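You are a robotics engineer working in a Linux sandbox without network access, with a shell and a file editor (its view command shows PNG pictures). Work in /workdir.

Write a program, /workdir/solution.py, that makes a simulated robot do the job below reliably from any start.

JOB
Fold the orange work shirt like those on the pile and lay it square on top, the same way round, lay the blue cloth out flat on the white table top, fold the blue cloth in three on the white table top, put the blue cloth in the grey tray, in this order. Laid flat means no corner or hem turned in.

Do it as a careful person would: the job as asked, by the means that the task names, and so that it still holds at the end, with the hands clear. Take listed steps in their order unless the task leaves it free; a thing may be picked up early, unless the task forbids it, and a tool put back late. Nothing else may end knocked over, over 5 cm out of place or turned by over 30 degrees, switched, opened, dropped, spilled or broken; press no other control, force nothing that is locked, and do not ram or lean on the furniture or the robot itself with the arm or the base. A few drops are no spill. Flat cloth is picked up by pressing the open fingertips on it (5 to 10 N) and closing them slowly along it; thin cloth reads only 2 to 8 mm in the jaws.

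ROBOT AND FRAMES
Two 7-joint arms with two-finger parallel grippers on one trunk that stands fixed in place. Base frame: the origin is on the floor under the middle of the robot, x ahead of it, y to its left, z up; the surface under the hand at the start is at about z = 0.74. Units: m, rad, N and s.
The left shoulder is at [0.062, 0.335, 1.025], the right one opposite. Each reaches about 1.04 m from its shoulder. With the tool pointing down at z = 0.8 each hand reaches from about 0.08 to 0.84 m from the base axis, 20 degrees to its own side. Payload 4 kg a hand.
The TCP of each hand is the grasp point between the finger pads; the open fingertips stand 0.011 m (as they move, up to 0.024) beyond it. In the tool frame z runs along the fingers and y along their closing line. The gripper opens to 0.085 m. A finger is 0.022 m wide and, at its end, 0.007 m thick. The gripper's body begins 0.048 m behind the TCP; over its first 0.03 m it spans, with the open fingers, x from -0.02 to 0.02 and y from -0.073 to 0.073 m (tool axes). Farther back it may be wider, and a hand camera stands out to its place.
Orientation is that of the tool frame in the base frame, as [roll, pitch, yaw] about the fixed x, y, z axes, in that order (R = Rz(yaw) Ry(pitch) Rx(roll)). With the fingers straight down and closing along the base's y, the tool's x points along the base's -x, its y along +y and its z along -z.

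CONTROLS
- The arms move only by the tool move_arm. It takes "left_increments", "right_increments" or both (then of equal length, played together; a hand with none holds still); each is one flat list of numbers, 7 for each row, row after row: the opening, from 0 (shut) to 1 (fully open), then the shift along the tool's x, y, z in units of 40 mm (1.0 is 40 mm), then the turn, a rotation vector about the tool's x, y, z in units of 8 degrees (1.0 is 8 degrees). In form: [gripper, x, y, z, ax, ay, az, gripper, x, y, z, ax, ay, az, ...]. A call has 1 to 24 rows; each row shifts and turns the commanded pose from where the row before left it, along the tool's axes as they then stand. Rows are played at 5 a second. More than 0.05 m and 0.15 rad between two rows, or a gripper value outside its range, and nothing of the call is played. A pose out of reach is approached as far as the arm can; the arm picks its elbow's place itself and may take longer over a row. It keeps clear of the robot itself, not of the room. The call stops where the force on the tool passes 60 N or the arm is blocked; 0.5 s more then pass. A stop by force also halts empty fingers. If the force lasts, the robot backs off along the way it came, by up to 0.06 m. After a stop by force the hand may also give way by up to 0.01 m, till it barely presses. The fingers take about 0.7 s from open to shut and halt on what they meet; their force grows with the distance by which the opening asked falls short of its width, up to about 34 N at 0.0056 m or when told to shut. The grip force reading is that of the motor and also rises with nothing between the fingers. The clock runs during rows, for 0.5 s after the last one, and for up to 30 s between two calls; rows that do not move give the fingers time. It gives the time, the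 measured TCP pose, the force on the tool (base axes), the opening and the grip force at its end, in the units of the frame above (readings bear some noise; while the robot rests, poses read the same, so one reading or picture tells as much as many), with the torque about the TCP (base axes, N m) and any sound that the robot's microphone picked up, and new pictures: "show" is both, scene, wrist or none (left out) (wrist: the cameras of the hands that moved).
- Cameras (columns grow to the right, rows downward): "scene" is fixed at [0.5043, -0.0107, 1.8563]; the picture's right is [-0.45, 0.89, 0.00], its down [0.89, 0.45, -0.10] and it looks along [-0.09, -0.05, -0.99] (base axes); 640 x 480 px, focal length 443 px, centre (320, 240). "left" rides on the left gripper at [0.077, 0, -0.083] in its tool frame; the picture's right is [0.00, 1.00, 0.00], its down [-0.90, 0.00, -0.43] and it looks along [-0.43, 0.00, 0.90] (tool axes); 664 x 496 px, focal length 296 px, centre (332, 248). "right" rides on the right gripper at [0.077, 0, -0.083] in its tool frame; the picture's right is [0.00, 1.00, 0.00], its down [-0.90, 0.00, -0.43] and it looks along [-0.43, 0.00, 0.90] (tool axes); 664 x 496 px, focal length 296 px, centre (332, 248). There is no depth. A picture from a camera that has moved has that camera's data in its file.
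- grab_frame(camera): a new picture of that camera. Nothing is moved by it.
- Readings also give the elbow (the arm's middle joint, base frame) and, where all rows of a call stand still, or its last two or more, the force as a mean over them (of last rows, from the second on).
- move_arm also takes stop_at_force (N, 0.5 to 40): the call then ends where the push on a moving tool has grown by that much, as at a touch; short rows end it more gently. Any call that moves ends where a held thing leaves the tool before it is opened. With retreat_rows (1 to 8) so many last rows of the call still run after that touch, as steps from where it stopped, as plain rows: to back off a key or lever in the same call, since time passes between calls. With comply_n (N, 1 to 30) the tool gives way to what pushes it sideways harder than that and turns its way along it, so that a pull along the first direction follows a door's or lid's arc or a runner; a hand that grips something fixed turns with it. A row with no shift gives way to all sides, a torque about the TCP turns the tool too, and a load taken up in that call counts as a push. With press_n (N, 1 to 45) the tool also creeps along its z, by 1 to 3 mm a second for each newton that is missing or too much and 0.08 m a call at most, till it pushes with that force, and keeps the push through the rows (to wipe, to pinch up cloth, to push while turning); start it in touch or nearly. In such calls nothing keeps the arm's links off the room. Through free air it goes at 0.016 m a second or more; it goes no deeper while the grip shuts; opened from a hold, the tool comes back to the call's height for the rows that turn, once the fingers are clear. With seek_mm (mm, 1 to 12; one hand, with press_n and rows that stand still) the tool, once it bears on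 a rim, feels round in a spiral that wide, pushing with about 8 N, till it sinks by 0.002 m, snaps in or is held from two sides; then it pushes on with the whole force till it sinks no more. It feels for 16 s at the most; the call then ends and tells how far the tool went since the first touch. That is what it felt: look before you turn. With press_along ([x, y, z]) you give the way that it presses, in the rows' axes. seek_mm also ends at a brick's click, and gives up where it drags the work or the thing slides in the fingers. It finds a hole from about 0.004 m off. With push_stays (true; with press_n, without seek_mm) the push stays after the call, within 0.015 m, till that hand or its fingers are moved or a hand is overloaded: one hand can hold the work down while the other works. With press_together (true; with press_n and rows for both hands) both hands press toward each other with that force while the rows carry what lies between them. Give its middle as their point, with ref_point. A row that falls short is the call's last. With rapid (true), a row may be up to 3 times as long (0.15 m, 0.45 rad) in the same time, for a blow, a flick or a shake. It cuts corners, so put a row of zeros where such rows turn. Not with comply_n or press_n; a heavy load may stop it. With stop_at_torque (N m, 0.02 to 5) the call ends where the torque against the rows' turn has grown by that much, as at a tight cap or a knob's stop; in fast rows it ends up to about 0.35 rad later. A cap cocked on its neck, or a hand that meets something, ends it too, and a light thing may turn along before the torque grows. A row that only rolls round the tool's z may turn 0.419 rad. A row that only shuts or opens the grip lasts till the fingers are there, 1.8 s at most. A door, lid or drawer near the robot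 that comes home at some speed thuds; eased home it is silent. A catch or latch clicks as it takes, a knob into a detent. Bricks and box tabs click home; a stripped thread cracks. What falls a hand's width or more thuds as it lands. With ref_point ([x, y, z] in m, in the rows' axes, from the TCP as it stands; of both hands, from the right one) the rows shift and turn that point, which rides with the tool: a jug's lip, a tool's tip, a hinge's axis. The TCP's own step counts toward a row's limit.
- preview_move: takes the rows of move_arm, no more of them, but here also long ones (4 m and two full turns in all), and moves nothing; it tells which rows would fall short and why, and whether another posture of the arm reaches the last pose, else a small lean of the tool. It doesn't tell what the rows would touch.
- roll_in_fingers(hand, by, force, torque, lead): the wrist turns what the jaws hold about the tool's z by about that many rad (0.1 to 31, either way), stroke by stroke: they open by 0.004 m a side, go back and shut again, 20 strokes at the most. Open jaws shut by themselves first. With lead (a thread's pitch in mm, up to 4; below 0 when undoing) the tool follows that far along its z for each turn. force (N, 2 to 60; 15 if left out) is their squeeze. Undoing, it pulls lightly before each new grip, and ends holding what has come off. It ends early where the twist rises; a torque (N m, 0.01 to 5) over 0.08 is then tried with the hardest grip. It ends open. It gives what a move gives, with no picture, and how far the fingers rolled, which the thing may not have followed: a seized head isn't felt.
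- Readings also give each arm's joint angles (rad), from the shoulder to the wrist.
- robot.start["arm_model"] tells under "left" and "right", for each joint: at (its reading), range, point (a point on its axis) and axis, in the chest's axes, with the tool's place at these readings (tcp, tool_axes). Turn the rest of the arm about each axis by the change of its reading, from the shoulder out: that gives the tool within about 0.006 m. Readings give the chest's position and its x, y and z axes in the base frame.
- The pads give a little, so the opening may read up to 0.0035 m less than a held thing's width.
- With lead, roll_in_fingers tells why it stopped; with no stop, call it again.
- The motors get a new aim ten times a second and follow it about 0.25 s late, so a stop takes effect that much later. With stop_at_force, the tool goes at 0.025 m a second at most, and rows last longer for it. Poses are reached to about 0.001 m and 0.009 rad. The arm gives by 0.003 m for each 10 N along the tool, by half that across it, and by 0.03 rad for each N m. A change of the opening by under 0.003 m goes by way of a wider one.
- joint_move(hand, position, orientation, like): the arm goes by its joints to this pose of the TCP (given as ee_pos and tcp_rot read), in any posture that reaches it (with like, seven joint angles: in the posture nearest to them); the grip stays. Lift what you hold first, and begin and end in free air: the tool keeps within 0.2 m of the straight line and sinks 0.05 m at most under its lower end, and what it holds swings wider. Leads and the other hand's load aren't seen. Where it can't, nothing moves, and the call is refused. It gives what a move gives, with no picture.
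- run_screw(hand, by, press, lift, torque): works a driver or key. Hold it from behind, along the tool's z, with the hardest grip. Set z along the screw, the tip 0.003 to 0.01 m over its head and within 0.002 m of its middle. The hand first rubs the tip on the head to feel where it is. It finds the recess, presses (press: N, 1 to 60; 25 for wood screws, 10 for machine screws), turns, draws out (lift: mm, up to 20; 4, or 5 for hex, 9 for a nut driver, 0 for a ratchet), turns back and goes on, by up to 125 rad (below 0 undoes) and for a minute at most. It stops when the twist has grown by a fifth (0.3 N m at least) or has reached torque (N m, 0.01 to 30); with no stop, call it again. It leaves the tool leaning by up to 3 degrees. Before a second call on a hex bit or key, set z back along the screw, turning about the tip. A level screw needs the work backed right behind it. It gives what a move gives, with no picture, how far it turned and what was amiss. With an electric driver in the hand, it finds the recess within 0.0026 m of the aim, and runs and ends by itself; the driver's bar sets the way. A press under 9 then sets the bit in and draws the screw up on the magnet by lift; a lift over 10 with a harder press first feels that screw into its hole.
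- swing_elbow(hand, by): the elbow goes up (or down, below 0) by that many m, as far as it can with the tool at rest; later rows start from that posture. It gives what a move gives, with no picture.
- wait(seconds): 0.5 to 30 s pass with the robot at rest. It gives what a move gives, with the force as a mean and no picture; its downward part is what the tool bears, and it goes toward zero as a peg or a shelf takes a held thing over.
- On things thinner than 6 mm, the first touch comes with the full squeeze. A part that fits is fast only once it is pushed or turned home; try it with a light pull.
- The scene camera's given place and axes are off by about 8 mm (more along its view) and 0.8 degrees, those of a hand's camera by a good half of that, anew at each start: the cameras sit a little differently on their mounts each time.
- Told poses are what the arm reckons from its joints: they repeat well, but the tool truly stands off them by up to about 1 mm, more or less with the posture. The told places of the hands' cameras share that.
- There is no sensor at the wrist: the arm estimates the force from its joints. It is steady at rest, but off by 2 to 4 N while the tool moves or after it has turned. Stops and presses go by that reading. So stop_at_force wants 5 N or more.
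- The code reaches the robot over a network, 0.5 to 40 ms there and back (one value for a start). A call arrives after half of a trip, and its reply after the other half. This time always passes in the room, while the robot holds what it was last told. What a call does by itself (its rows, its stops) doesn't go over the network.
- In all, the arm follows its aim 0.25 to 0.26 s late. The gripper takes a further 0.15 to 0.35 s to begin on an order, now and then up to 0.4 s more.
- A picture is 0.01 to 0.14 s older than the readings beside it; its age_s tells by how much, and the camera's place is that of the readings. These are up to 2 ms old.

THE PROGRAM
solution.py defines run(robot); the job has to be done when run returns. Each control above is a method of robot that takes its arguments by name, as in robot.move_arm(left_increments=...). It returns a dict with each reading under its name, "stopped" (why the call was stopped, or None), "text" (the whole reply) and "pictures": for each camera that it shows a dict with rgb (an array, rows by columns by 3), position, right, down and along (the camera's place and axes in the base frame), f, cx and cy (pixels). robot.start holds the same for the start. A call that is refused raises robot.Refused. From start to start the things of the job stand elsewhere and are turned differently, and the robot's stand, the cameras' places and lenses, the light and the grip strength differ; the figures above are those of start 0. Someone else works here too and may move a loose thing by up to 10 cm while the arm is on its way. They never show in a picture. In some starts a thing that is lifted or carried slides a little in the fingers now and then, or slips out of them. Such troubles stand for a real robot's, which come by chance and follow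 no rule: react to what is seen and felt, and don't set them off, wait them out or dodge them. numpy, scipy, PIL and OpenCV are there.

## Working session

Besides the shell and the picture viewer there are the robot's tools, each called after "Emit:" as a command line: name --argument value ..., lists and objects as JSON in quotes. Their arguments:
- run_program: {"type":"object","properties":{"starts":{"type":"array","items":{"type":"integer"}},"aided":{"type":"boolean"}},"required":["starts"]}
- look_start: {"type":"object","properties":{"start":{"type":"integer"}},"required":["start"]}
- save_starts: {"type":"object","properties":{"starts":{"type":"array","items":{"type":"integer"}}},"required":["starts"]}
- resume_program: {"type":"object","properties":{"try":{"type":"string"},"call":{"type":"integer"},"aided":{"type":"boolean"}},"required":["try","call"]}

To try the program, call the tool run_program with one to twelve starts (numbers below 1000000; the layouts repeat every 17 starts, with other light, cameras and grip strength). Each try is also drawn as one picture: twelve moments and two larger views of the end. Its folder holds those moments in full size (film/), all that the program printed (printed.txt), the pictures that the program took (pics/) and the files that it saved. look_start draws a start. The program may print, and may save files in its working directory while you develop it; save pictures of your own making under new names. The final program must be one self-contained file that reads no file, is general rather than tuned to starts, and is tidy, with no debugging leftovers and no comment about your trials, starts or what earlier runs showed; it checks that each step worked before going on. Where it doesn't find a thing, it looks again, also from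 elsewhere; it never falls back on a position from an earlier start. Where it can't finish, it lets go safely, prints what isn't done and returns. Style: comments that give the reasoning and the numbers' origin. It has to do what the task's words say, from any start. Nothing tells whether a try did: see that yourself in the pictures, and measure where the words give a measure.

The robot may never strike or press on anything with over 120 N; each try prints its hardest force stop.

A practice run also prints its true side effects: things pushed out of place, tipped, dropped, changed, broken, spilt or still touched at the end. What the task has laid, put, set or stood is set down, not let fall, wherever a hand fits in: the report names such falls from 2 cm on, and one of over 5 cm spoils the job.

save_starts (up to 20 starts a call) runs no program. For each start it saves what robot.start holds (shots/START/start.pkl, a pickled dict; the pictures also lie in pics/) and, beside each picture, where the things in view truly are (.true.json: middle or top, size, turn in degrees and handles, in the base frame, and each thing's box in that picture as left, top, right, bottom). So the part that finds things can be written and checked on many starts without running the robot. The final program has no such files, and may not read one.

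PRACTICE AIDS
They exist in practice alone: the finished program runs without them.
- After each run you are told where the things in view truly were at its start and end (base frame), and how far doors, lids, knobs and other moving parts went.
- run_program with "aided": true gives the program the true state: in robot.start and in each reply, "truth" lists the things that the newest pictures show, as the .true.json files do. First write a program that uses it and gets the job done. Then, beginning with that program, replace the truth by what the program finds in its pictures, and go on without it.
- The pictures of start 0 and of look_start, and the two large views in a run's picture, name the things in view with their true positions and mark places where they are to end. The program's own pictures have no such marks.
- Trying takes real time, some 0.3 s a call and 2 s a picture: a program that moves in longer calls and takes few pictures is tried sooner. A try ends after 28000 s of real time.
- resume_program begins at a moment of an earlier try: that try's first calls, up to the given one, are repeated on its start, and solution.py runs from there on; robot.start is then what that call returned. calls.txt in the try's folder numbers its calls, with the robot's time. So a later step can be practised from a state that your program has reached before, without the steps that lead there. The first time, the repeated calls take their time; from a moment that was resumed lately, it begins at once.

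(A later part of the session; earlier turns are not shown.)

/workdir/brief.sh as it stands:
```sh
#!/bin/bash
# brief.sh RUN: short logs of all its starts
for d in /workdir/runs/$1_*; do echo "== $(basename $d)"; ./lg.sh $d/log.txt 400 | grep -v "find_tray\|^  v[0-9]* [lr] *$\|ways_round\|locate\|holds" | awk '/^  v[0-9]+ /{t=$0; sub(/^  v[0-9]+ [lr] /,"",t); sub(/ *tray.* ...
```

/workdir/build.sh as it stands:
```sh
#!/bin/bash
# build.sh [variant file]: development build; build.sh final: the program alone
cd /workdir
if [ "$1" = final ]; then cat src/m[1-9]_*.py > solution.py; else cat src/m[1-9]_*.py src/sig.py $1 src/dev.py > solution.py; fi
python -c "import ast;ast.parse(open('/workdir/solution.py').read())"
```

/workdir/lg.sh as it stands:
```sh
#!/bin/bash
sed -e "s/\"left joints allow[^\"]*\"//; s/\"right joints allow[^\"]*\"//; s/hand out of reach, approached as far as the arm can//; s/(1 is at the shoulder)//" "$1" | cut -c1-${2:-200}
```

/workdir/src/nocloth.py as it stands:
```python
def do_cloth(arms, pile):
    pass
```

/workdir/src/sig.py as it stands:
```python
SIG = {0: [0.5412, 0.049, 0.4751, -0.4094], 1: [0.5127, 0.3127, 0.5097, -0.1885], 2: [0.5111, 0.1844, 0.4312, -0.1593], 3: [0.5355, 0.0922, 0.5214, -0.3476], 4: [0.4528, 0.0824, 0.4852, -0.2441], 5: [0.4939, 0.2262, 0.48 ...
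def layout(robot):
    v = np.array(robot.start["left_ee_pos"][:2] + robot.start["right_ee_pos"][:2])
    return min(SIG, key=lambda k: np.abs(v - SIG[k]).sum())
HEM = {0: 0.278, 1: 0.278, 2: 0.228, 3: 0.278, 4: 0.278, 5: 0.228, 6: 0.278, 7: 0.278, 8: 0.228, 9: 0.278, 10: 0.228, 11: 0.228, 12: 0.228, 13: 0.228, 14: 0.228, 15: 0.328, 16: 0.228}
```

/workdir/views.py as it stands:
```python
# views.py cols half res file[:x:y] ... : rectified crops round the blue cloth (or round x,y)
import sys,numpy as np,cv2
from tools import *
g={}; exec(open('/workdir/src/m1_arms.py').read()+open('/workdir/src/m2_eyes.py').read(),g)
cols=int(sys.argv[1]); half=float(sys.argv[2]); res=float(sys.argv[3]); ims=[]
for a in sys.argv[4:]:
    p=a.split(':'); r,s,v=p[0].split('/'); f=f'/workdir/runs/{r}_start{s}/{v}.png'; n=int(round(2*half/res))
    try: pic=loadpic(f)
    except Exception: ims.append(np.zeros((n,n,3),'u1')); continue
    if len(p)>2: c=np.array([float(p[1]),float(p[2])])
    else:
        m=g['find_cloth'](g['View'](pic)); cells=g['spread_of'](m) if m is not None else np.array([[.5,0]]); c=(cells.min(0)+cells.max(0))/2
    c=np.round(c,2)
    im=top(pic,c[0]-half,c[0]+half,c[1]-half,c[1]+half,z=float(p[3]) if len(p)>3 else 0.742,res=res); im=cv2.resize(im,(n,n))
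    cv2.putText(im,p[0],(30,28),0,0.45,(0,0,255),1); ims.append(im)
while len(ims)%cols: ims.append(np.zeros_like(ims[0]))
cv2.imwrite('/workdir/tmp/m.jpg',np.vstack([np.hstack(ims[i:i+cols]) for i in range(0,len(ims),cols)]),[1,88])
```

```bash
cd /workdir; ./brief.sh 063 125 | grep -v "stroke 0.00>0.4\|stroke 0.00>0.9\|stroke 0.70\|v01"
```

```text
== 063_start52
[40s c13] Cloth(P(0.430,0.264,25.7) sh 0.403 size 0.165 0.220 dent 0.059 miss 0.044 [1.2] False)
[55s c18] wipe r [[0.41, 0.16], [0.35, 0.08], [0.38, -0.01], [0.47, -0.05], [0.57, -0.08], [0.66, -0.12]]
  v04 r [[0.343,0.005],[0.457,-0.042],[0.687,-0.119],[0.577,0.117]] top0.775 open0.77 
[59s c20] Cloth(P(0.517,-0.051,25.4) sh 0.766 size 0.258 0.269 dent 0.005 miss 0.118 [1.7, 1.4, 1.4] False)
[66s c23] wipe r [[0.5, -0.09], [0.47, -0.18], [0.44, -0.27], [0.42, -0.32]]
  v05 r [[0.268,-0.213],[0.376,-0.273],[0.604,-0.35],[0.507,-0.109]] top0.771 open0.78 
[71s c27] Cloth(P(0.440,-0.274,21.8) sh 0.790 size 0.264 0.263 dent 0.005 miss 0.104 [1.4, 1.6, 1.4] False)
[82s c31] wipe l [[0.5, -0.13], [0.54, -0.04], [0.56, 0.06], [0.57, 0.08]]
  v07 r [[0.336,-0.007],[0.446,-0.242],[0.687,-0.137],[0.575,0.102]] top0.745 open1.0 
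[86s c33] Cloth(P(0.514,-0.072,24.4) sh 1.018 size 0.264 0.264 dent 0.003 miss 0.008 [1.1, 1.4, 1.4, 1.3] True)
  stroke 0.42>0.00 l[0.492, 0.048, 0.743] gap 2.7 r[0.589, -0.169, 0.743] gap 0.0 3.3s
  stroke 0.48>0.00 r[0.587, -0.168, 0.744] gap 4.4 3.5s
  stroke 0.38>0.00 r[0.59, -0.168, 0.743] gap 2.3 3.1s
  stroke 0.00>0.22 l[0.354, -0.006, 0.745] gap 18.9 r[0.456, -0.233, 0.753] gap 18.5 2.5s
[117s c43] fold_in_three ()
  v08 r [[0.325,-0.012],[0.454,-0.235],[0.511,-0.206,0.746],[0.381,0.021,0.747]] top0.747 open0.4 
[122s c45] Cloth(P(0.422,-0.108,29.7) sh 0.381 size 0.097 0.266 dent 0.001 miss 0.004 [1.1, 1.0, 1.0, 0.8] False)
[124s c47] loading_spot (P(0.579,0.336,90.0)) -> [0.578, 0.336, 0.74]
  stroke 0.90>0.00 l[0.377, -0.027, 0.743] gap 6.1 r[0.47, -0.19, 0.744] gap 5.3 11.1s
  v10 l [[0.577,0.467,0.852],[0.572,0.227,0.835],[0.586,0.212,0.851],[0.589,0.469,0.864]] top0.892 open0.14 
  v11 r [[0.578,0.467,0.852],[0.572,0.227,0.835],[0.586,0.213,0.851],[0.589,0.469,0.864]] top0.892 open0.14 
[158s c55] put_in_tray (P(0.422,-0.108,119.7),P(0.579,0.336,90.0))
  v12 l [[0.556,0.461,0.745],[0.537,0.22,0.745],[0.601,0.201,0.751],[0.614,0.456,0.748]] top0.775 open0.33 
[163s c57] Cloth(P(0.581,0.334,-0.4) sh 0.338 size 0.278 0.096 dent 0.009 miss 0.015 [1.5, 2.5, 1.3, 1.4] False)
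real 317
== 063_start56
[41s c13] Cloth(P(0.389,0.209,26.4) sh 0.399 size 0.174 0.212 dent 0.056 miss 0.053 [1.3, 0.9, 2.8] False)
[55s c17] wipe l [[0.37, 0.1], [0.31, 0.02], [0.34, -0.07], [0.43, -0.08], [0.51, -0.02], [0.58, 0.05]]
  v04 r [[0.255,0.066],[0.369,0.014],[0.611,0.042],[0.471,0.215]] top0.771 open0.73 
[62s c21] Cloth(P(0.436,0.050,39.3) sh 0.700 size 0.251 0.251 dent 0.013 miss 0.088 [1.0, 3.0, 1.1] False)
[73s c25] wipe r [[0.43, -0.01], [0.42, -0.11], [0.45, -0.2], [0.48, -0.3], [0.49, -0.32]]
  v06 r [[0.305,-0.277],[0.431,-0.32],[0.666,-0.223],[0.461,-0.07]] top0.758 open0.82 
[76s c27] Cloth(P(0.481,-0.244,-36.9) sh 0.802 size 0.260 0.251 dent 0.007 miss 0.055 [0.9, 2.9, 0.8] False)
[87s c31] wipe l [[0.46, -0.1], [0.44, 0.0], [0.43, 0.1]]
  v07 r [[0.269,-0.083],[0.473,-0.24],[0.64,-0.039],[0.433,0.126]] top0.747 open1.0 
[91s c33] Cloth(P(0.450,-0.061,-38.7) sh 0.973 size 0.260 0.258 dent 0.002 miss 0.010 [1.3, 1.3, 1.7, 0.8] True)
  stroke 0.42>0.00 l[0.546, 0.011, 0.743] gap 2.4 r[0.399, -0.168, 0.742] gap 1.6 3.3s
  stroke 0.00>0.22 l[0.432, 0.11, 0.747] gap 19.2 r[0.283, -0.085, 0.744] gap 18.4 2.5s
[105s c37] fold_in_three ()
  v08 r [[0.273,-0.083],[0.35,-0.131,0.753],[0.506,0.077,0.753],[0.43,0.124]] top0.769 open0.37 
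[112s c40] Cloth(P(0.388,-0.008,-36.6) sh 0.350 size 0.273 0.091 dent 0.003 miss 0.010 [1.8, 1.7, 1.6] False)
[116s c42] loading_spot (P(0.637,0.291,0.0)) -> [0.612, 0.266, 0.74]
[126s c49] slide_tray (P(0.637,0.291,0.0),[0.612, 0.266, 0.74]) -> P(0.614,0.264,0.0)
[130s c51] Cloth(P(0.387,-0.008,-37.0) sh 0.350 size 0.273 0.091 dent 0.003 miss 0.011 [2.3, 2.3, 1.8] False)
  stroke 0.90>0.00 l[0.446, 0.068, 0.745] gap 6.4 r[0.334, -0.082, 0.743] gap 8.0 13.0s
  v12 l [[0.487,0.276,0.844],[0.494,0.255,0.85],[0.736,0.246,0.869],[0.742,0.271,0.838]] top0.896 open0.14 
  v13 r [[0.487,0.276,0.844],[0.494,0.255,0.85],[0.736,0.246,0.87],[0.742,0.272,0.838]] top0.896 open0.14 
[162s c58] put_in_tray (P(0.387,-0.008,53.0),P(0.614,0.264,0.0))
  v14 l [[0.482,0.303,0.745],[0.492,0.253,0.745],[0.75,0.223,0.751],[0.742,0.314,0.745]] top0.775 open0.32 
[168s c60] Cloth(P(0.620,0.266,0.4) sh 0.318 size 0.265 0.093 dent 0.004 miss 0.020 [2.4, 0.7, 1.9, 1.9] False)
  v17 l [[0.506,0.326,0.745],[0.515,0.277,0.745],[0.774,0.248,0.751],[0.766,0.339,0.745]] top0.774 open0.33 tray[0.64,0.29]0.
[183s c73] slide_tray (P(0.614,0.264,0.0),[0.637, 0.291, 0.74]) -> P(0.637,0.286,0.0)
real 321
== 063_start66
[42s c13] Cloth(P(0.479,0.205,25.8) sh 0.402 size 0.165 0.221 dent 0.060 miss 0.043 [1.5, 2.7] False)
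[55s c17] wipe r [[0.46, 0.1], [0.4, 0.02], [0.43, -0.07], [0.49, -0.15], [0.56, -0.23]]
  v04 r [[0.345,0.054],[0.412,-0.044],[0.569,-0.238],[0.603,0.021]] top0.774 open0.75 
[59s c19] Cloth(P(0.453,-0.088,-8.1) sh 0.730 size 0.264 0.258 dent 0.005 miss 0.119 [1.7, 1.5, 1.4] False)
[66s c22] wipe r [[0.43, -0.11], [0.35, -0.17], [0.27, -0.24], [0.25, -0.25]]
  v05 r [[0.284,-0.062],[0.291,-0.187],[0.429,-0.342],[0.445,-0.083]] top0.757 open0.59 
[70s c26] Cloth(P(0.352,-0.203,-5.7) sh 0.547 size 0.258 0.167 dent 0.007 miss 0.052 [1.6, 1.7, 2.0] False)
[82s c30] wipe l [[0.42, -0.1], [0.49, -0.04], [0.57, 0.03], [0.6, 0.06]]
  v07 r [[0.365,0.109],[0.338,-0.151],[0.601,-0.181],[0.626,0.083]] top0.744 open1.0 
[86s c32] Cloth(P(0.477,-0.037,-5.9) sh 0.998 size 0.260 0.262 dent 0.003 miss 0.006 [1.3, 1.3, 1.5, 1.1] True)
  stroke 0.42>0.00 l[0.52, 0.077, 0.742] gap 2.4 r[0.494, -0.158, 0.743] gap 0.0 3.3s
  stroke 0.48>0.00 r[0.492, -0.157, 0.743] gap 2.4 3.6s
  stroke 0.00>0.22 l[0.369, 0.098, 0.744] gap 18.8 r[0.347, -0.148, 0.747] gap 19.2 2.5s
[108s c39] fold_in_three ()
  v08 r [[0.381,0.112],[0.346,-0.146],[0.418,-0.161,0.746],[0.459,0.097]] top0.757 open0.38 
[114s c43] Cloth(P(0.388,-0.027,-7.5) sh 0.365 size 0.267 0.098 dent 0.004 miss 0.008 [1.2, 1.8, 2.5, 1.2] False)
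[118s c45] loading_spot (P(0.628,0.278,90.0)) -> [0.628, 0.278, 0.74]
  stroke 0.90>0.00 l[0.403, 0.066, 0.743] gap 8.0 r[0.378, -0.12, 0.744] gap 13.2 7.6s
  v11 l [[0.628,0.405,0.857],[0.621,0.163,0.824],[0.638,0.155,0.833],[0.64,0.41,0.844]] top0.896 open0.13 
[149s c53] put_in_tray (P(0.388,-0.027,82.5),P(0.628,0.278,90.0))
  !c54 ['stopped in row 3 (left hand): the held thing left the tool; the commanded pose is now the measured one'] [0.631 0.37
  v13 l [[0.635,0.405,0.745],[0.583,0.166,0.745],[0.66,0.143,0.745],[0.679,0.405,0.745]] top0.769 open0.36 
[155s c56] Cloth(P(0.622,0.273,-2.5) sh 0.384 size 0.278 0.104 dent 0.011 miss 0.011 [1.8, 2.0, 1.3, 1.5] False)
real 292
== 063_start78
[42s c13] Cloth(P(0.381,0.155,25.9) sh 0.405 size 0.166 0.221 dent 0.059 miss 0.045 [1.4, 2.8] False)
[57s c18] wipe r [[0.36, 0.05], [0.3, -0.03], [0.33, -0.12], [0.42, -0.16], [0.52, -0.19], [0.61, -0.23]]
  v04 r [[0.292,-0.093],[0.399,-0.144],[0.631,-0.235],[0.532,0.006]] top0.775 open0.75 
[60s c20] Cloth(P(0.459,-0.155,22.4) sh 0.767 size 0.261 0.272 dent 0.005 miss 0.120 [2.1, 1.4, 1.3] False)
[67s c23] wipe r [[0.44, -0.19], [0.4, -0.28], [0.36, -0.37], [0.34, -0.39]]
  v05 r [[0.207,-0.277],[0.307,-0.341],[0.535,-0.437],[0.453,-0.19]] top0.769 open0.77 
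[72s c27] Cloth(P(0.370,-0.348,18.4) sh 0.788 size 0.265 0.266 dent 0.005 miss 0.108 [1.9, 1.3, 1.2] False)
[80s c30] wipe r [[0.44, -0.21], [0.48, -0.12], [0.53, -0.03], [0.55, -0.01]]
  v07 r [[0.306,-0.065],[0.38,-0.314],[0.635,-0.247],[0.56,0.007]] top0.745 open1.0 
[83s c32] Cloth(P(0.468,-0.152,15.6) sh 1.040 size 0.268 0.267 dent 0.003 miss 0.008 [0.9, 1.9, 1.6, 1.1] True)
  stroke 0.42>0.00 l[0.465, -0.029, 0.743] gap 1.6 r[0.53, -0.262, 0.742] gap 0.0 3.3s
  stroke 0.48>0.00 r[0.526, -0.26, 0.743] gap 8.3 3.5s
  stroke 0.38>0.00 r[0.531, -0.259, 0.742] gap 0.0 3.1s
  stroke 0.00>0.38 r[0.543, -0.256, 0.742] gap 33.3 3.2s
  stroke 0.54>0.00 r[0.524, -0.261, 0.743] gap 2.4 3.7s
  stroke 0.00>0.22 l[0.317, -0.062, 0.745] gap 17.9 r[0.391, -0.303, 0.744] gap 18.9 2.5s
[123s c45] fold_in_three ()
  v08 r [[0.313,-0.063],[0.381,-0.31],[0.476,-0.282],[0.378,-0.038,0.754]] top0.763 open0.37 
[127s c47] Cloth(P(0.393,-0.170,15.3) sh 0.373 size 0.100 0.272 dent 0.004 miss 0.010 [0.9, 2.7, 2.2, 1.9] False)
[130s c49] loading_spot (P(0.529,0.228,90.0)) -> [0.529, 0.228, 0.74]
  !c51 ['stopped in row 9 (right hand): the held thing left the tool; the commanded pose is now the measured one'] [ 0.368 -0
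  v10 l [[0.525,0.351,0.864],[0.518,0.099,0.837],[0.549,0.101,0.849],[0.537,0.359,0.865]] top0.91 open0.16 
  v11 r [[0.525,0.352,0.864],[0.518,0.099,0.837],[0.549,0.101,0.848],[0.537,0.359,0.865]] top0.91 open0.16 
[160s c57] put_in_tray (P(0.393,-0.170,105.3),P(0.529,0.228,90.0))
  v12 l [[0.498,0.352,0.751],[0.477,0.099,0.745],[0.574,0.097,0.745],[0.55,0.359,0.747]] top0.777 open0.35 
[165s c59] Cloth(P(0.525,0.226,0.0) sh 0.374 size 0.100 0.283 dent 0.005 miss 0.017 [1.1, 2.9, 2.9, 2.6] False)
real 314
```

```bash
cd /workdir && python views.py 4 0.17 0.001 063/52/v08 063/56/v08 063/66/v08 063/78/v08 063/52/v12 063/56/v14 063/66/v13 063/78/v12
```

```text
(no output)
```

View /workdir/tmp/m.jpg

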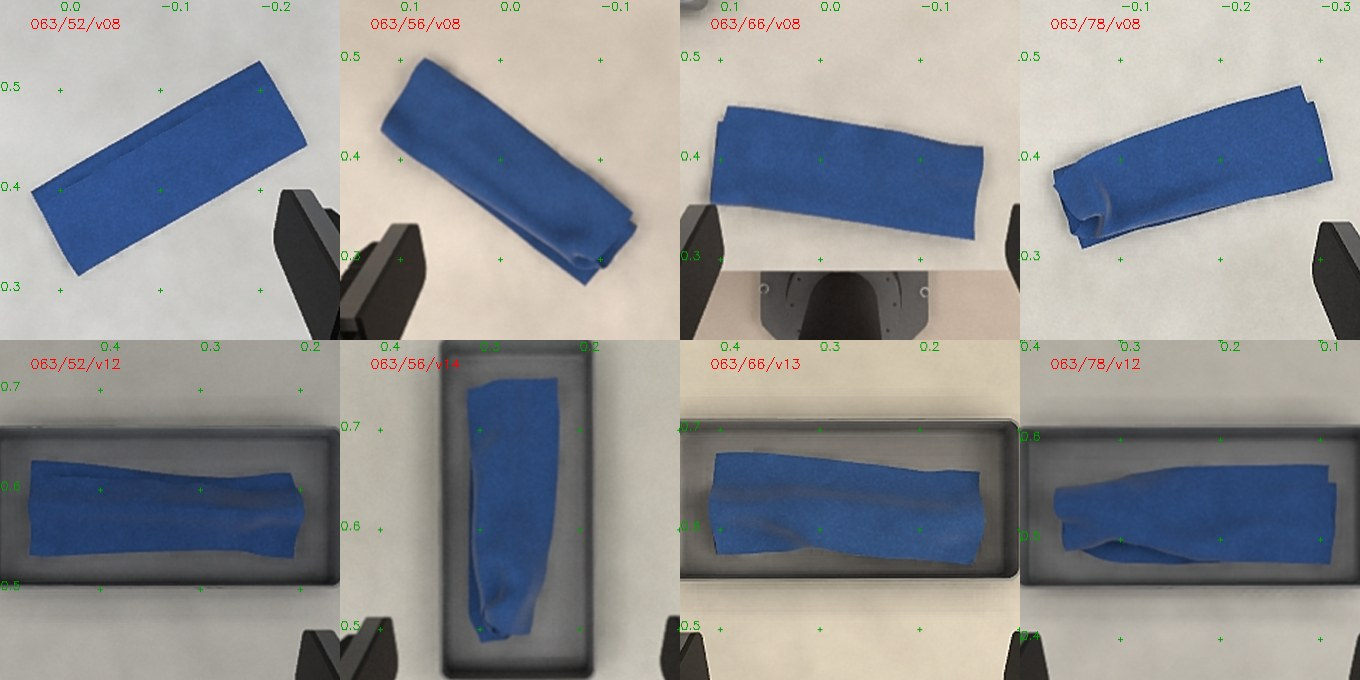

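```bash
cd /workdir && cp -r src tmp/src_0940 && ./build.sh src/nocloth.py
```

```text
(no output)
```

Emit:
run_program --starts '[18,20,21,24]' --aided true

```text
start 18: the program ran to its end; ended at 181 s after 47 calls; force stops 0; side effects: none; picture: runs/064_start18/film.png
truly, at the start (base frame, m): orange work shirt middle [0.645, -0.15, 0.742], its own corners (two of the hem, then the upper outer ends) [[0.278, 0.099, 0.742], [0.278, -0.399, 0.742], [0.827, -0.512, 0.741], [0.827, 0.212, 0.741]], the middle of its top edge [0.959, -0.15, 0.742], 100% lying open; blue cloth middle [0.418, 0.257, 0.754], its own corners [[0.337, 0.332, 0.742], [0.384, 0.255, 0.741], [0.396, 0.134, 0.741], [0.492, 0.234, 0.787]], 39% lying open; white table top top [0.63, -0.15, 0.74], turned -90.0 degrees; wash tray top [0.58, 0.33, 0.744], turned -90.0 degrees; grey tray middle [0.58, 0.33, 0.757], turned -90.0 degrees
truly, at the end (base frame, m): orange work shirt middle [0.421, -0.597, 0.792], its own corners (two of the hem, then the upper outer ends) [[0.567, -0.551, 0.781], [0.526, -0.609, 0.789], [0.473, -0.556, 0.803], [0.491, -0.634, 0.78]], the middle of its top edge [0.609, -0.575, 0.781], 30% lying open; blue cloth middle [0.418, 0.257, 0.754], its own corners [[0.337, 0.332, 0.742], [0.384, 0.255, 0.741], [0.396, 0.134, 0.741], [0.492, 0.234, 0.787]], 39% lying open; white table top top [0.63, -0.15, 0.74], turned -90.0 degrees; wash tray top [0.58, 0.33, 0.744], turned -90.0 degrees; grey tray middle [0.58, 0.33, 0.757], turned -90.0 degrees; folded orange work shirt middle [0.441, -0.585, 0.769], turned -88.0 degrees; folded orange work shirt middle [0.457, -0.583, 0.749], turned -89.0 degrees

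start 20: the program ran to its end; ended at 223 s after 57 calls; force stops 0; side effects: none; picture: runs/064_start20/film.png
truly, at the start (base frame, m): orange work shirt middle [0.645, -0.3, 0.742], its own corners (two of the hem, then the upper outer ends) [[0.278, -0.051, 0.742], [0.278, -0.549, 0.742], [0.827, -0.662, 0.741], [0.827, 0.062, 0.741]], the middle of its top edge [0.959, -0.3, 0.742], 100% lying open; blue cloth middle [0.419, 0.107, 0.753], its own corners [[0.337, 0.182, 0.742], [0.384, 0.105, 0.741], [0.396, -0.016, 0.741], [0.552, 0.087, 0.741]], 43% lying open; white table top top [0.63, -0.3, 0.74], turned -90.0 degrees; wash tray top [0.714, 0.315, 0.744], turned 138.0 degrees; grey tray middle [0.714, 0.315, 0.757], turned 138.0 degrees
truly, at the end (base frame, m): orange work shirt middle [0.429, -0.743, 0.791], its own corners (two of the hem, then the upper outer ends) [[0.564, -0.701, 0.781], [0.564, -0.776, 0.781], [0.482, -0.707, 0.795], [0.487, -0.771, 0.78]], the middle of its top edge [0.613, -0.725, 0.781], 30% lying open; blue cloth middle [0.416, 0.106, 0.753], its own corners [[0.337, 0.182, 0.743], [0.384, 0.105, 0.741], [0.381, -0.019, 0.741], [0.549, 0.085, 0.741]], 44% lying open; white table top top [0.63, -0.3, 0.74], turned -90.0 degrees; wash tray top [0.714, 0.315, 0.744], turned 138.0 degrees; folded orange work shirt middle [0.442, -0.73, 0.769], turned -88.0 degrees; folded orange work shirt middle [0.459, -0.728, 0.749], turned -89.0 degrees; grey tray middle [0.714, 0.315, 0.757], turned 138.0 degrees

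start 21: the program ran to its end; ended at 204 s after 51 calls; force stops 0; side effects: none; picture: runs/064_start21/film.png
truly, at the start (base frame, m): orange work shirt middle [0.645, -0.3, 0.742], its own corners (two of the hem, then the upper outer ends) [[0.278, -0.051, 0.742], [0.278, -0.549, 0.742], [0.827, -0.662, 0.741], [0.827, 0.062, 0.741]], the middle of its top edge [0.959, -0.3, 0.742], 100% lying open; blue cloth middle [0.419, 0.107, 0.753], its own corners [[0.337, 0.182, 0.742], [0.384, 0.105, 0.741], [0.396, -0.016, 0.741], [0.552, 0.087, 0.741]], 43% lying open; white table top top [0.63, -0.3, 0.74], turned -90.0 degrees; wash tray top [0.692, 0.263, 0.744], turned 170.0 degrees; grey tray middle [0.692, 0.263, 0.757], turned 170.0 degrees
truly, at the end (base frame, m): orange work shirt middle [0.433, -0.739, 0.792], its own corners (two of the hem, then the upper outer ends) [[0.575, -0.71, 0.781], [0.577, -0.78, 0.781], [0.49, -0.695, 0.799], [0.486, -0.749, 0.785]], the middle of its top edge [0.61, -0.717, 0.781], 30% lying open; blue cloth middle [0.416, 0.106, 0.752], its own corners [[0.337, 0.182, 0.743], [0.384, 0.105, 0.741], [0.389, -0.027, 0.741], [0.551, 0.087, 0.741]], 45% lying open; white table top top [0.63, -0.3, 0.74], turned -90.0 degrees; wash tray top [0.692, 0.263, 0.744], turned 170.0 degrees; folded orange work shirt middle [0.443, -0.73, 0.769], turned -87.0 degrees; folded orange work shirt middle [0.459, -0.727, 0.749], turned -89.0 degrees; grey tray middle [0.692, 0.263, 0.757], turned 170.0 degrees

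start 24: the program ran to its end; ended at 195 s after 48 calls; force stops 0; side effects: none; picture: runs/064_start24/film.png
truly, at the start (base frame, m): orange work shirt middle [0.645, -0.35, 0.742], its own corners (two of the hem, then the upper outer ends) [[0.278, -0.101, 0.742], [0.278, -0.599, 0.742], [0.827, -0.712, 0.741], [0.827, 0.012, 0.741]], the middle of its top edge [0.959, -0.35, 0.742], 100% lying open; blue cloth middle [0.419, 0.057, 0.753], its own corners [[0.337, 0.132, 0.742], [0.384, 0.055, 0.741], [0.396, -0.066, 0.741], [0.552, 0.037, 0.741]], 43% lying open; white table top top [0.63, -0.35, 0.74], turned -90.0 degrees; wash tray top [0.695, 0.262, 0.744], turned 43.0 degrees; grey tray middle [0.695, 0.262, 0.757], turned 43.0 degrees
truly, at the end (base frame, m): orange work shirt middle [0.423, -0.79, 0.79], its own corners (two of the hem, then the upper outer ends) [[0.566, -0.76, 0.781], [0.561, -0.825, 0.78], [0.468, -0.751, 0.788], [0.466, -0.807, 0.791]], the middle of its top edge [0.605, -0.778, 0.781], 30% lying open; blue cloth middle [0.417, 0.044, 0.753], its own corners [[0.35, 0.142, 0.746], [0.383, 0.055, 0.741], [0.381, -0.071, 0.741], [0.547, 0.001, 0.741]], 42% lying open; white table top top [0.63, -0.35, 0.74], turned -90.0 degrees; wash tray top [0.695, 0.262, 0.744], turned 43.0 degrees; folded orange work shirt middle [0.433, -0.783, 0.769], turned -89.0 degrees; folded orange work shirt middle [0.45, -0.783, 0.749], turned -90.0 degrees; grey tray middle [0.695, 0.262, 0.757], turned 43.0 degrees
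Not done: a hand could not reach its place
```

```bash
cd /workdir; for d in runs/064_*; do echo == $d; ./lg.sh $d/log.txt 260 | grep -v "survey\|push_pile\|holds"; done
```

```text
== runs/064_start18
  v01 r SHIRT own[[0.278,0.099],[0.278,-0.399],[0.827,-0.512],[0.827,0.212]] neck[0.959,-0.15] ext[[0.818,0.222],[0.278,0.099],[0.278,-0.399],[0.818,-0.522]] top0.747 slab[0.437,-0.586]-89.0 slab[0.455,-0.593]-91.0
  v02 r SHIRT own[[0.278,0.099],[0.278,-0.399],[0.827,-0.512],[0.827,0.212]] neck[0.959,-0.15] ext[[0.818,0.222],[0.278,0.099],[0.278,-0.399],[0.818,-0.522]] top0.747
[19s c5] locate (P(0.622,-0.168,0.0),0.004,0.080,the shirt) -> (P(0.642,-0.153,0.0),.)
  stroke 0.50>0.00 l[0.607, 0.045, 0.749] gap 6.8 9.1s
  stroke 0.50>0.00 r[0.604, -0.353, 0.743] gap 7.9 9.3s
[52s c11] clear_the_front (P(0.642,-0.153,0.0),P(0.282,-0.592,0.0)) -> P(0.681,-0.230,0.0)
  v03 r SHIRT own[[0.775,-0.034],[0.789,-0.471],[0.822,-0.42],[0.858,0.029]] neck[0.879,-0.227] ext[[0.895,0.057],[0.683,0.017],[0.673,-0.471],[0.893,-0.476]] top0.801 slab[0.437,-0.586]-89.0 slab[0.455,-0.593]-91.0
[56s c13] locate (P(0.282,-0.592,0.0),0.039,0.140,the pile) -> (P(0.289,-0.593,1.5),.)
  v04 r SHIRT own[[0.775,-0.034],[0.789,-0.471],[0.822,-0.42],[0.858,0.029]] neck[0.879,-0.227] ext[[0.895,0.057],[0.682,0.017],[0.673,-0.471],[0.893,-0.476]] top0.801 slab[0.428,-0.203]-87.0 slab[0.444,-0.203]-89.0
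[70s c18] locate (P(0.289,-0.200,0.0),0.039,0.140,the pile) -> (P(0.280,-0.214,2.9),.)
  v05 r SHIRT own[[0.775,-0.034],[0.789,-0.471],[0.822,-0.42],[0.858,0.029]] neck[0.879,-0.227] ext[[0.895,0.057],[0.682,0.017],[0.673,-0.471],[0.893,-0.476]] top0.801 slab[0.428,-0.203]-87.0 slab[0.444,-0.203]-89.0
[70s c19] find_fold_edge (.,P(0.681,-0.230,0.0),P(0.280,-0.214,2.9)) -> (P(0.669,-0.229,-1.2),0.245)
  stroke 0.55>0.00 l[0.691, -0.03, 0.75] gap 4.0 6.0s
  stroke 0.55>0.00 r[0.681, -0.426, 0.745] gap 5.9 10.1s
[100s c25] lay_on_pile (P(0.669,-0.229,-1.2),P(0.280,-0.214,2.9),-0.009) -> None
  v06 r SHIRT own[[0.515,-0.017],[0.492,-0.389],[0.477,-0.418],[0.434,0.037]] neck[0.601,-0.205] ext[[0.484,0.06],[0.244,0.01],[0.266,-0.455],[0.528,-0.476]] top0.797 slab[0.428,-0.203]-87.0 slab[0.444,-0.203]-89.0
[104s c27] locate (P(0.280,-0.214,2.9),0.047,0.140,the shirt) -> (P(0.279,-0.229,3.6),.)
  stroke 0.70>0.00 l[0.278, -0.11, 0.786] gap 7.3 r[0.507, -0.092, 0.785] gap 7.9 11.3s
[129s c32] fold_side (P(0.279,-0.229,3.6),P(0.280,-0.214,2.9),1,0.120,0.142) -> None
  v07 r SHIRT own[[0.555,-0.157],[0.496,-0.374],[0.471,-0.399],[0.478,-0.247]] neck[0.6,-0.147] ext[[0.573,-0.027],[0.262,-0.066],[0.271,-0.414],[0.528,-0.435]] top0.821 slab[0.428,-0.203]-87.0 slab[0.444,-0.203]-89.0
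[132s c34] locate (P(0.280,-0.214,2.9),0.051,0.140,the shirt) -> (P(0.285,-0.170,3.3),.)
  stroke 0.70>0.00 l[0.305, -0.321, 0.786] gap 6.4 r[0.53, -0.308, 0.786] gap 7.9 11.1s
[156s c39] fold_side (P(0.285,-0.170,3.3),P(0.280,-0.214,2.9),-1,0.149,0.127) -> None
  v08 r SHIRT own[[0.553,-0.164],[0.513,-0.222],[0.459,-0.17],[0.479,-0.247]] neck[0.595,-0.186] ext[[0.576,-0.056],[0.253,-0.094],[0.259,-0.348],[0.584,-0.348]] top0.821 slab[0.428,-0.203]-87.0 slab[0.444,-0.203]-89.0
[161s c41] locate (P(0.280,-0.214,2.9),0.055,0.140,the shirt) -> (P(0.287,-0.211,2.9),.)
  v09 r SHIRT own[[0.567,-0.551],[0.526,-0.609],[0.473,-0.556],[0.491,-0.634]] neck[0.609,-0.575] ext[[0.588,-0.437],[0.269,-0.475],[0.269,-0.73],[0.596,-0.735]] top0.821 slab[0.441,-0.585]-88.0 slab[0.457,-0.583]-89.0
[181s c47] locate (P(0.289,-0.593,1.5),0.055,0.140,the pile) -> (P(0.301,-0.593,1.8),.)
real 762
== runs/064_start20
  v01 r SHIRT own[[0.278,-0.051],[0.278,-0.549],[0.827,-0.662],[0.827,0.062]] neck[0.959,-0.3] ext[[0.818,0.072],[0.278,-0.051],[0.278,-0.549],[0.818,-0.672]] top0.747
  v02 r SHIRT own[[0.278,-0.051],[0.278,-0.549],[0.827,-0.662],[0.827,0.062]] neck[0.959,-0.3] ext[[0.818,0.072],[0.278,-0.051],[0.278,-0.549],[0.818,-0.672]] top0.747
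[17s c5] locate (P(0.623,-0.305,0.0),0.004,0.080,the shirt) -> (P(0.643,-0.300,0.0),.)
  stroke 0.50>0.00 l[0.606, -0.103, 0.749] gap 3.5 8.7s
  stroke 0.50>0.00 r[0.608, -0.501, 0.743] gap 6.0 8.5s
[47s c11] clear_the_front (P(0.643,-0.300,0.0),P(0.284,-0.742,0.0)) -> P(0.684,-0.300,0.0)
  v03 r SHIRT own[[0.817,-0.065],[0.793,-0.494],[0.824,-0.555],[0.854,-0.041]] neck[0.894,-0.314] ext[[0.84,-0.019],[0.68,-0.061],[0.671,-0.545],[0.883,-0.56]] top0.8 slab[0.437,-0.736]-89.0 slab[0.455,-0.743]-91.0
[51s c13] locate (P(0.284,-0.742,0.0),0.039,0.140,the pile) -> (P(0.293,-0.740,1.8),.)
  v04 r SHIRT own[[0.817,-0.065],[0.793,-0.494],[0.824,-0.555],[0.854,-0.041]] neck[0.894,-0.314] ext[[0.84,-0.019],[0.676,-0.061],[0.671,-0.545],[0.883,-0.56]] top0.8 slab[0.425,-0.203]-87.0 slab[0.442,-0.202]-89.0
[67s c18] locate (P(0.293,-0.200,0.0),0.039,0.140,the pile) -> (P(0.281,-0.210,2.9),.)
  v05 r SHIRT own[[0.817,-0.065],[0.793,-0.494],[0.824,-0.555],[0.854,-0.041]] neck[0.894,-0.314] ext[[0.84,-0.019],[0.676,-0.061],[0.671,-0.545],[0.883,-0.56]] top0.8 slab[0.425,-0.203]-87.0 slab[0.442,-0.202]-89.0
[67s c19] find_fold_edge (.,P(0.684,-0.300,0.0),P(0.281,-0.210,2.9)) -> (P(0.671,-0.302,0.0),0.242)
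  stroke 0.55>0.00 l[0.686, -0.102, 0.75] gap 3.5 5.3s
  stroke 0.55>0.00 r[0.686, -0.503, 0.745] gap 4.0 5.7s
[95s c25] lay_on_pile (P(0.671,-0.302,0.0),P(0.281,-0.210,2.9),-0.009) -> None
  v06 r SHIRT own[[0.552,0.016],[0.539,-0.411],[0.463,-0.426],[0.469,0.041]] neck[0.603,-0.212] ext[[0.552,0.016],[0.247,0.006],[0.268,-0.452],[0.505,-0.487]] top0.799 slab[0.425,-0.203]-87.0 slab[0.442,-0.202]-89.0
[99s c27] locate (P(0.281,-0.210,2.9),0.047,0.140,the shirt) -> (P(0.284,-0.222,2.2),.)
  stroke 0.70>0.00 l[0.291, -0.102, 0.785] gap 3.5 r[0.517, -0.092, 0.785] gap 4.0 6.5s
  stroke 0.80>0.00 l[0.292, -0.104, 0.785] gap 6.5 11.9s
  stroke 0.80>0.00 r[0.519, -0.089, 0.785] gap 4.7 8.6s
  stroke 0.80>0.00 r[0.52, -0.088, 0.785] gap 5.3 5.1s
[152s c38] fold_side (P(0.284,-0.222,2.2),P(0.281,-0.210,2.9),1,0.120,0.142) -> None
  v07 r SHIRT own[[0.545,-0.161],[0.548,-0.383],[0.466,-0.416],[0.471,-0.24]] neck[0.597,-0.144] ext[[0.576,-0.028],[0.262,-0.056],[0.276,-0.409],[0.525,-0.428]] top0.819 slab[0.425,-0.203]-88.0 slab[0.442,-0.202]-89.0
[155s c40] locate (P(0.281,-0.210,2.9),0.051,0.140,the shirt) -> (P(0.284,-0.165,4.3),.)
  stroke 0.70>0.00 l[0.308, -0.317, 0.785] gap 4.7 r[0.53, -0.297, 0.785] gap 4.7 4.6s
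  stroke 0.80>0.00 l[0.309, -0.319, 0.785] gap 7.3 11.5s
  stroke 0.80>0.00 r[0.532, -0.297, 0.785] gap 7.3 8.3s
[198s c49] fold_side (P(0.284,-0.165,4.3),P(0.281,-0.210,2.9),-1,0.149,0.127) -> None
  v08 r SHIRT own[[0.547,-0.169],[0.548,-0.246],[0.465,-0.176],[0.47,-0.24]] neck[0.596,-0.193] ext[[0.571,-0.046],[0.253,-0.088],[0.257,-0.345],[0.584,-0.35]] top0.824 slab[0.425,-0.203]-88.0 slab[0.442,-0.202]-89.0
[203s c51] locate (P(0.281,-0.210,2.9),0.055,0.140,the shirt) -> (P(0.288,-0.207,2.6),.)
  !c55 ['right : row 11 (row 11: joint 1 at its end (1 is at the sho'] [0.447 0.421 0.979] [ 0.422 -0.652  1.017]
  v09 r SHIRT own[[0.564,-0.701],[0.564,-0.776],[0.482,-0.707],[0.487,-0.771]] neck[0.613,-0.725] ext[[0.59,-0.578],[0.271,-0.616],[0.271,-0.873],[0.6,-0.881]] top0.823 slab[0.442,-0.73]-88.0 slab[0.459,-0.728]-89.0
[223s c57] locate (P(0.293,-0.740,1.8),0.055,0.140,the pile) -> (P(0.306,-0.737,2.2),.)
real 1138
== runs/064_start21
  v01 r SHIRT own[[0.278,-0.051],[0.278,-0.549],[0.827,-0.662],[0.827,0.062]] neck[0.959,-0.3] ext[[0.818,0.072],[0.278,-0.051],[0.278,-0.549],[0.818,-0.672]] top0.747
  v02 r SHIRT own[[0.278,-0.051],[0.278,-0.549],[0.827,-0.662],[0.827,0.062]] neck[0.959,-0.3] ext[[0.818,0.072],[0.278,-0.051],[0.278,-0.549],[0.818,-0.672]] top0.747
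[17s c5] locate (P(0.631,-0.302,0.0),0.004,0.080,the shirt) -> (P(0.649,-0.298,0.3),.)
  stroke 0.50>0.00 l[0.617, -0.099, 0.749] gap 5.1 8.5s
  stroke 0.50>0.00 r[0.615, -0.498, 0.744] gap 4.8 8.5s
[47s c11] clear_the_front (P(0.649,-0.298,0.3),P(0.292,-0.741,0.0)) -> P(0.692,-0.298,0.0)
  v03 r SHIRT own[[0.81,-0.07],[0.803,-0.522],[0.839,-0.56],[0.85,-0.054]] neck[0.897,-0.304] ext[[0.887,-0.063],[0.697,-0.056],[0.683,-0.547],[0.903,-0.541]] top0.795 slab[0.437,-0.736]-89.0 slab[0.455,-0.743]-91.0
[51s c13] locate (P(0.292,-0.741,0.0),0.039,0.140,the pile) -> (P(0.297,-0.738,1.8),.)
  v04 r SHIRT own[[0.81,-0.07],[0.803,-0.522],[0.839,-0.56],[0.85,-0.054]] neck[0.897,-0.304] ext[[0.887,-0.063],[0.691,-0.058],[0.683,-0.547],[0.903,-0.541]] top0.795 slab[0.425,-0.202]-88.0 slab[0.441,-0.201]-89.0
[67s c18] locate (P(0.297,-0.200,0.0),0.039,0.140,the pile) -> (P(0.285,-0.207,2.9),.)
  v05 r SHIRT own[[0.81,-0.07],[0.803,-0.522],[0.839,-0.56],[0.85,-0.054]] neck[0.897,-0.304] ext[[0.887,-0.063],[0.691,-0.058],[0.683,-0.547],[0.903,-0.541]] top0.795 slab[0.425,-0.202]-88.0 slab[0.441,-0.201]-89.0
[67s c19] find_fold_edge (.,P(0.692,-0.298,0.0),P(0.285,-0.207,2.9)) -> (P(0.688,-0.299,0.4),0.244)
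  stroke 0.55>0.00 l[0.704, -0.1, 0.749] gap 4.5 5.9s
  stroke 0.55>0.00 r[0.702, -0.5, 0.745] gap 3.6 5.7s
[95s c25] lay_on_pile (P(0.688,-0.299,0.4),P(0.285,-0.207,2.9),-0.009) -> None
  v06 r SHIRT own[[0.55,0.02],[0.56,-0.413],[0.449,-0.466],[0.444,0.035]] neck[0.585,-0.205] ext[[0.55,0.02],[0.247,0.009],[0.267,-0.45],[0.513,-0.469]] top0.8 slab[0.425,-0.202]-88.0 slab[0.441,-0.201]-89.0
[99s c27] locate (P(0.285,-0.207,2.9),0.047,0.140,the shirt) -> (P(0.279,-0.222,3.6),.)
  stroke 0.70>0.00 l[0.28, -0.103, 0.785] gap 5.7 r[0.508, -0.088, 0.786] gap 4.5 10.1s
  stroke 0.80>0.00 r[0.508, -0.088, 0.785] gap 6.0 11.7s
[137s c34] fold_side (P(0.279,-0.222,3.6),P(0.285,-0.207,2.9),1,0.120,0.142) -> None
  v07 r SHIRT own[[0.555,-0.174],[0.571,-0.375],[0.457,-0.458],[0.466,-0.212]] neck[0.589,-0.138] ext[[0.572,-0.021],[0.264,-0.062],[0.29,-0.408],[0.571,-0.375]] top0.819 slab[0.425,-0.202]-87.0 slab[0.441,-0.201]-89.0
[141s c36] locate (P(0.285,-0.207,2.9),0.051,0.140,the shirt) -> (P(0.288,-0.160,3.6),.)
  stroke 0.70>0.00 l[0.308, -0.309, 0.785] gap 6.9 r[0.532, -0.296, 0.786] gap 4.5 12.1s
  stroke 0.80>0.00 r[0.533, -0.297, 0.786] gap 7.5 9.7s
[178s c43] fold_side (P(0.288,-0.160,3.6),P(0.285,-0.207,2.9),-1,0.149,0.127) -> None
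  v08 r SHIRT own[[0.556,-0.18],[0.558,-0.252],[0.471,-0.166],[0.467,-0.219]] neck[0.591,-0.188] ext[[0.565,-0.043],[0.26,-0.086],[0.271,-0.349],[0.584,-0.347]] top0.824 slab[0.425,-0.203]-87.0 slab[0.441,-0.202]-89.0
[183s c45] locate (P(0.285,-0.207,2.9),0.055,0.140,the shirt) -> (P(0.291,-0.211,4.4),.)
  !c49 ['right : row 11 (row 11: joint 1 at its end (1 is at the sho'] [0.448 0.421 0.98 ] [ 0.428 -0.652  1.017]
  v09 r SHIRT own[[0.575,-0.71],[0.577,-0.78],[0.49,-0.695],[0.486,-0.749]] neck[0.61,-0.717] ext[[0.584,-0.573],[0.279,-0.615],[0.29,-0.878],[0.602,-0.877]] top0.824 slab[0.443,-0.73]-87.0 slab[0.459,-0.727]-89.0
[204s c51] locate (P(0.297,-0.738,1.8),0.055,0.140,the pile) -> (P(0.312,-0.740,4.3),.)
real 984
== runs/064_start24
  v01 r SHIRT own[[0.278,-0.101],[0.278,-0.599],[0.827,-0.712],[0.827,0.012]] neck[0.959,-0.35] ext[[0.818,0.022],[0.278,-0.101],[0.278,-0.599],[0.818,-0.722]] top0.747
  v02 r SHIRT own[[0.278,-0.101],[0.278,-0.599],[0.827,-0.712],[0.827,0.012]] neck[0.959,-0.35] ext[[0.818,0.022],[0.278,-0.101],[0.278,-0.599],[0.818,-0.722]] top0.747
[22s c5] locate (P(0.629,-0.353,0.0),0.004,0.080,the shirt) -> (P(0.646,-0.350,-0.7),.)
  stroke 0.50>0.00 l[0.614, -0.151, 0.748] gap 3.9 9.3s
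  stroke 0.50>0.00 r[0.609, -0.551, 0.744] gap 4.5 9.9s
[54s c11] clear_the_front (P(0.646,-0.350,-0.7),P(0.284,-0.793,0.0)) -> P(0.684,-0.350,0.0)
  v03 r SHIRT own[[0.804,-0.12],[0.812,-0.574],[0.823,-0.598],[0.853,-0.098]] neck[0.903,-0.361] ext[[0.885,-0.117],[0.685,-0.105],[0.674,-0.595],[0.886,-0.6]] top0.793 slab[0.437,-0.786]-89.0 slab[0.455,-0.793]-91.0
[58s c13] locate (P(0.284,-0.793,0.0),0.039,0.140,the pile) -> (P(0.292,-0.791,1.4),.)
  v04 r SHIRT own[[0.804,-0.12],[0.812,-0.574],[0.823,-0.598],[0.853,-0.098]] neck[0.903,-0.361] ext[[0.885,-0.117],[0.683,-0.105],[0.674,-0.595],[0.886,-0.6]] top0.793 slab[0.425,-0.201]-88.0 slab[0.442,-0.201]-90.0
[74s c18] locate (P(0.292,-0.200,0.0),0.039,0.140,the pile) -> (P(0.283,-0.206,1.8),.)
  v05 r SHIRT own[[0.804,-0.12],[0.812,-0.574],[0.823,-0.598],[0.853,-0.098]] neck[0.903,-0.361] ext[[0.885,-0.117],[0.683,-0.105],[0.674,-0.595],[0.886,-0.6]] top0.793 slab[0.425,-0.201]-88.0 slab[0.442,-0.201]-90.0
[74s c19] find_fold_edge (.,P(0.684,-0.350,0.0),P(0.283,-0.206,1.8)) -> (P(0.678,-0.351,-0.2),0.245)
  stroke 0.55>0.00 l[0.693, -0.153, 0.751] gap 5.3 5.7s
  stroke 0.55>0.00 r[0.691, -0.551, 0.745] gap 4.8 9.8s
[108s c25] lay_on_pile (P(0.678,-0.351,-0.2),P(0.283,-0.206,1.8),-0.009) -> None
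  v06 r SHIRT own[[0.559,0.018],[0.543,-0.411],[0.462,-0.456],[0.466,0.051]] neck[0.588,-0.207] ext[[0.559,0.018],[0.25,0.016],[0.263,-0.448],[0.497,-0.492]] top0.798 slab[0.425,-0.201]-88.0 slab[0.442,-0.201]-90.0
[112s c27] locate (P(0.283,-0.206,1.8),0.047,0.140,the shirt) -> (P(0.276,-0.218,1.8),.)
  stroke 0.70>0.00 l[0.283, -0.101, 0.786] gap 4.8 r[0.508, -0.092, 0.785] gap 6.4 9.5s
  stroke 0.80>0.00 l[0.284, -0.104, 0.785] gap 6.7 12.1s
[150s c34] fold_side (P(0.276,-0.218,1.8),P(0.283,-0.206,1.8),1,0.120,0.142) -> None
  v07 r SHIRT own[[0.558,-0.167],[0.54,-0.393],[0.465,-0.417],[0.467,-0.241]] neck[0.593,-0.148] ext[[0.581,-0.026],[0.261,-0.049],[0.255,-0.391],[0.502,-0.44]] top0.815 slab[0.425,-0.201]-88.0 slab[0.442,-0.201]-90.0
[153s c36] locate (P(0.283,-0.206,1.8),0.051,0.140,the shirt) -> (P(0.284,-0.155,0.8),.)
  stroke 0.70>0.00 l[0.295, -0.306, 0.785] gap 5.3 r[0.522, -0.302, 0.785] gap 6.7 9.8s
[176s c41] fold_side (P(0.284,-0.155,0.8),P(0.283,-0.206,1.8),-1,0.149,0.127) -> None
  v08 r SHIRT own[[0.558,-0.169],[0.554,-0.235],[0.459,-0.163],[0.459,-0.22]] neck[0.597,-0.187] ext[[0.573,-0.046],[0.256,-0.072],[0.276,-0.349],[0.58,-0.348]] top0.82 slab[0.425,-0.201]-88.0 slab[0.442,-0.201]-90.0
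[181s c43] locate (P(0.283,-0.206,1.8),0.055,0.140,the shirt) -> (P(0.290,-0.204,1.8),.)
  !c46 ['right : row 23 (row 23: joint 1 at its end (1 is at the sho'] [0.448 0.421 0.98 ] [ 0.451 -0.631  0.757]
real 994
```

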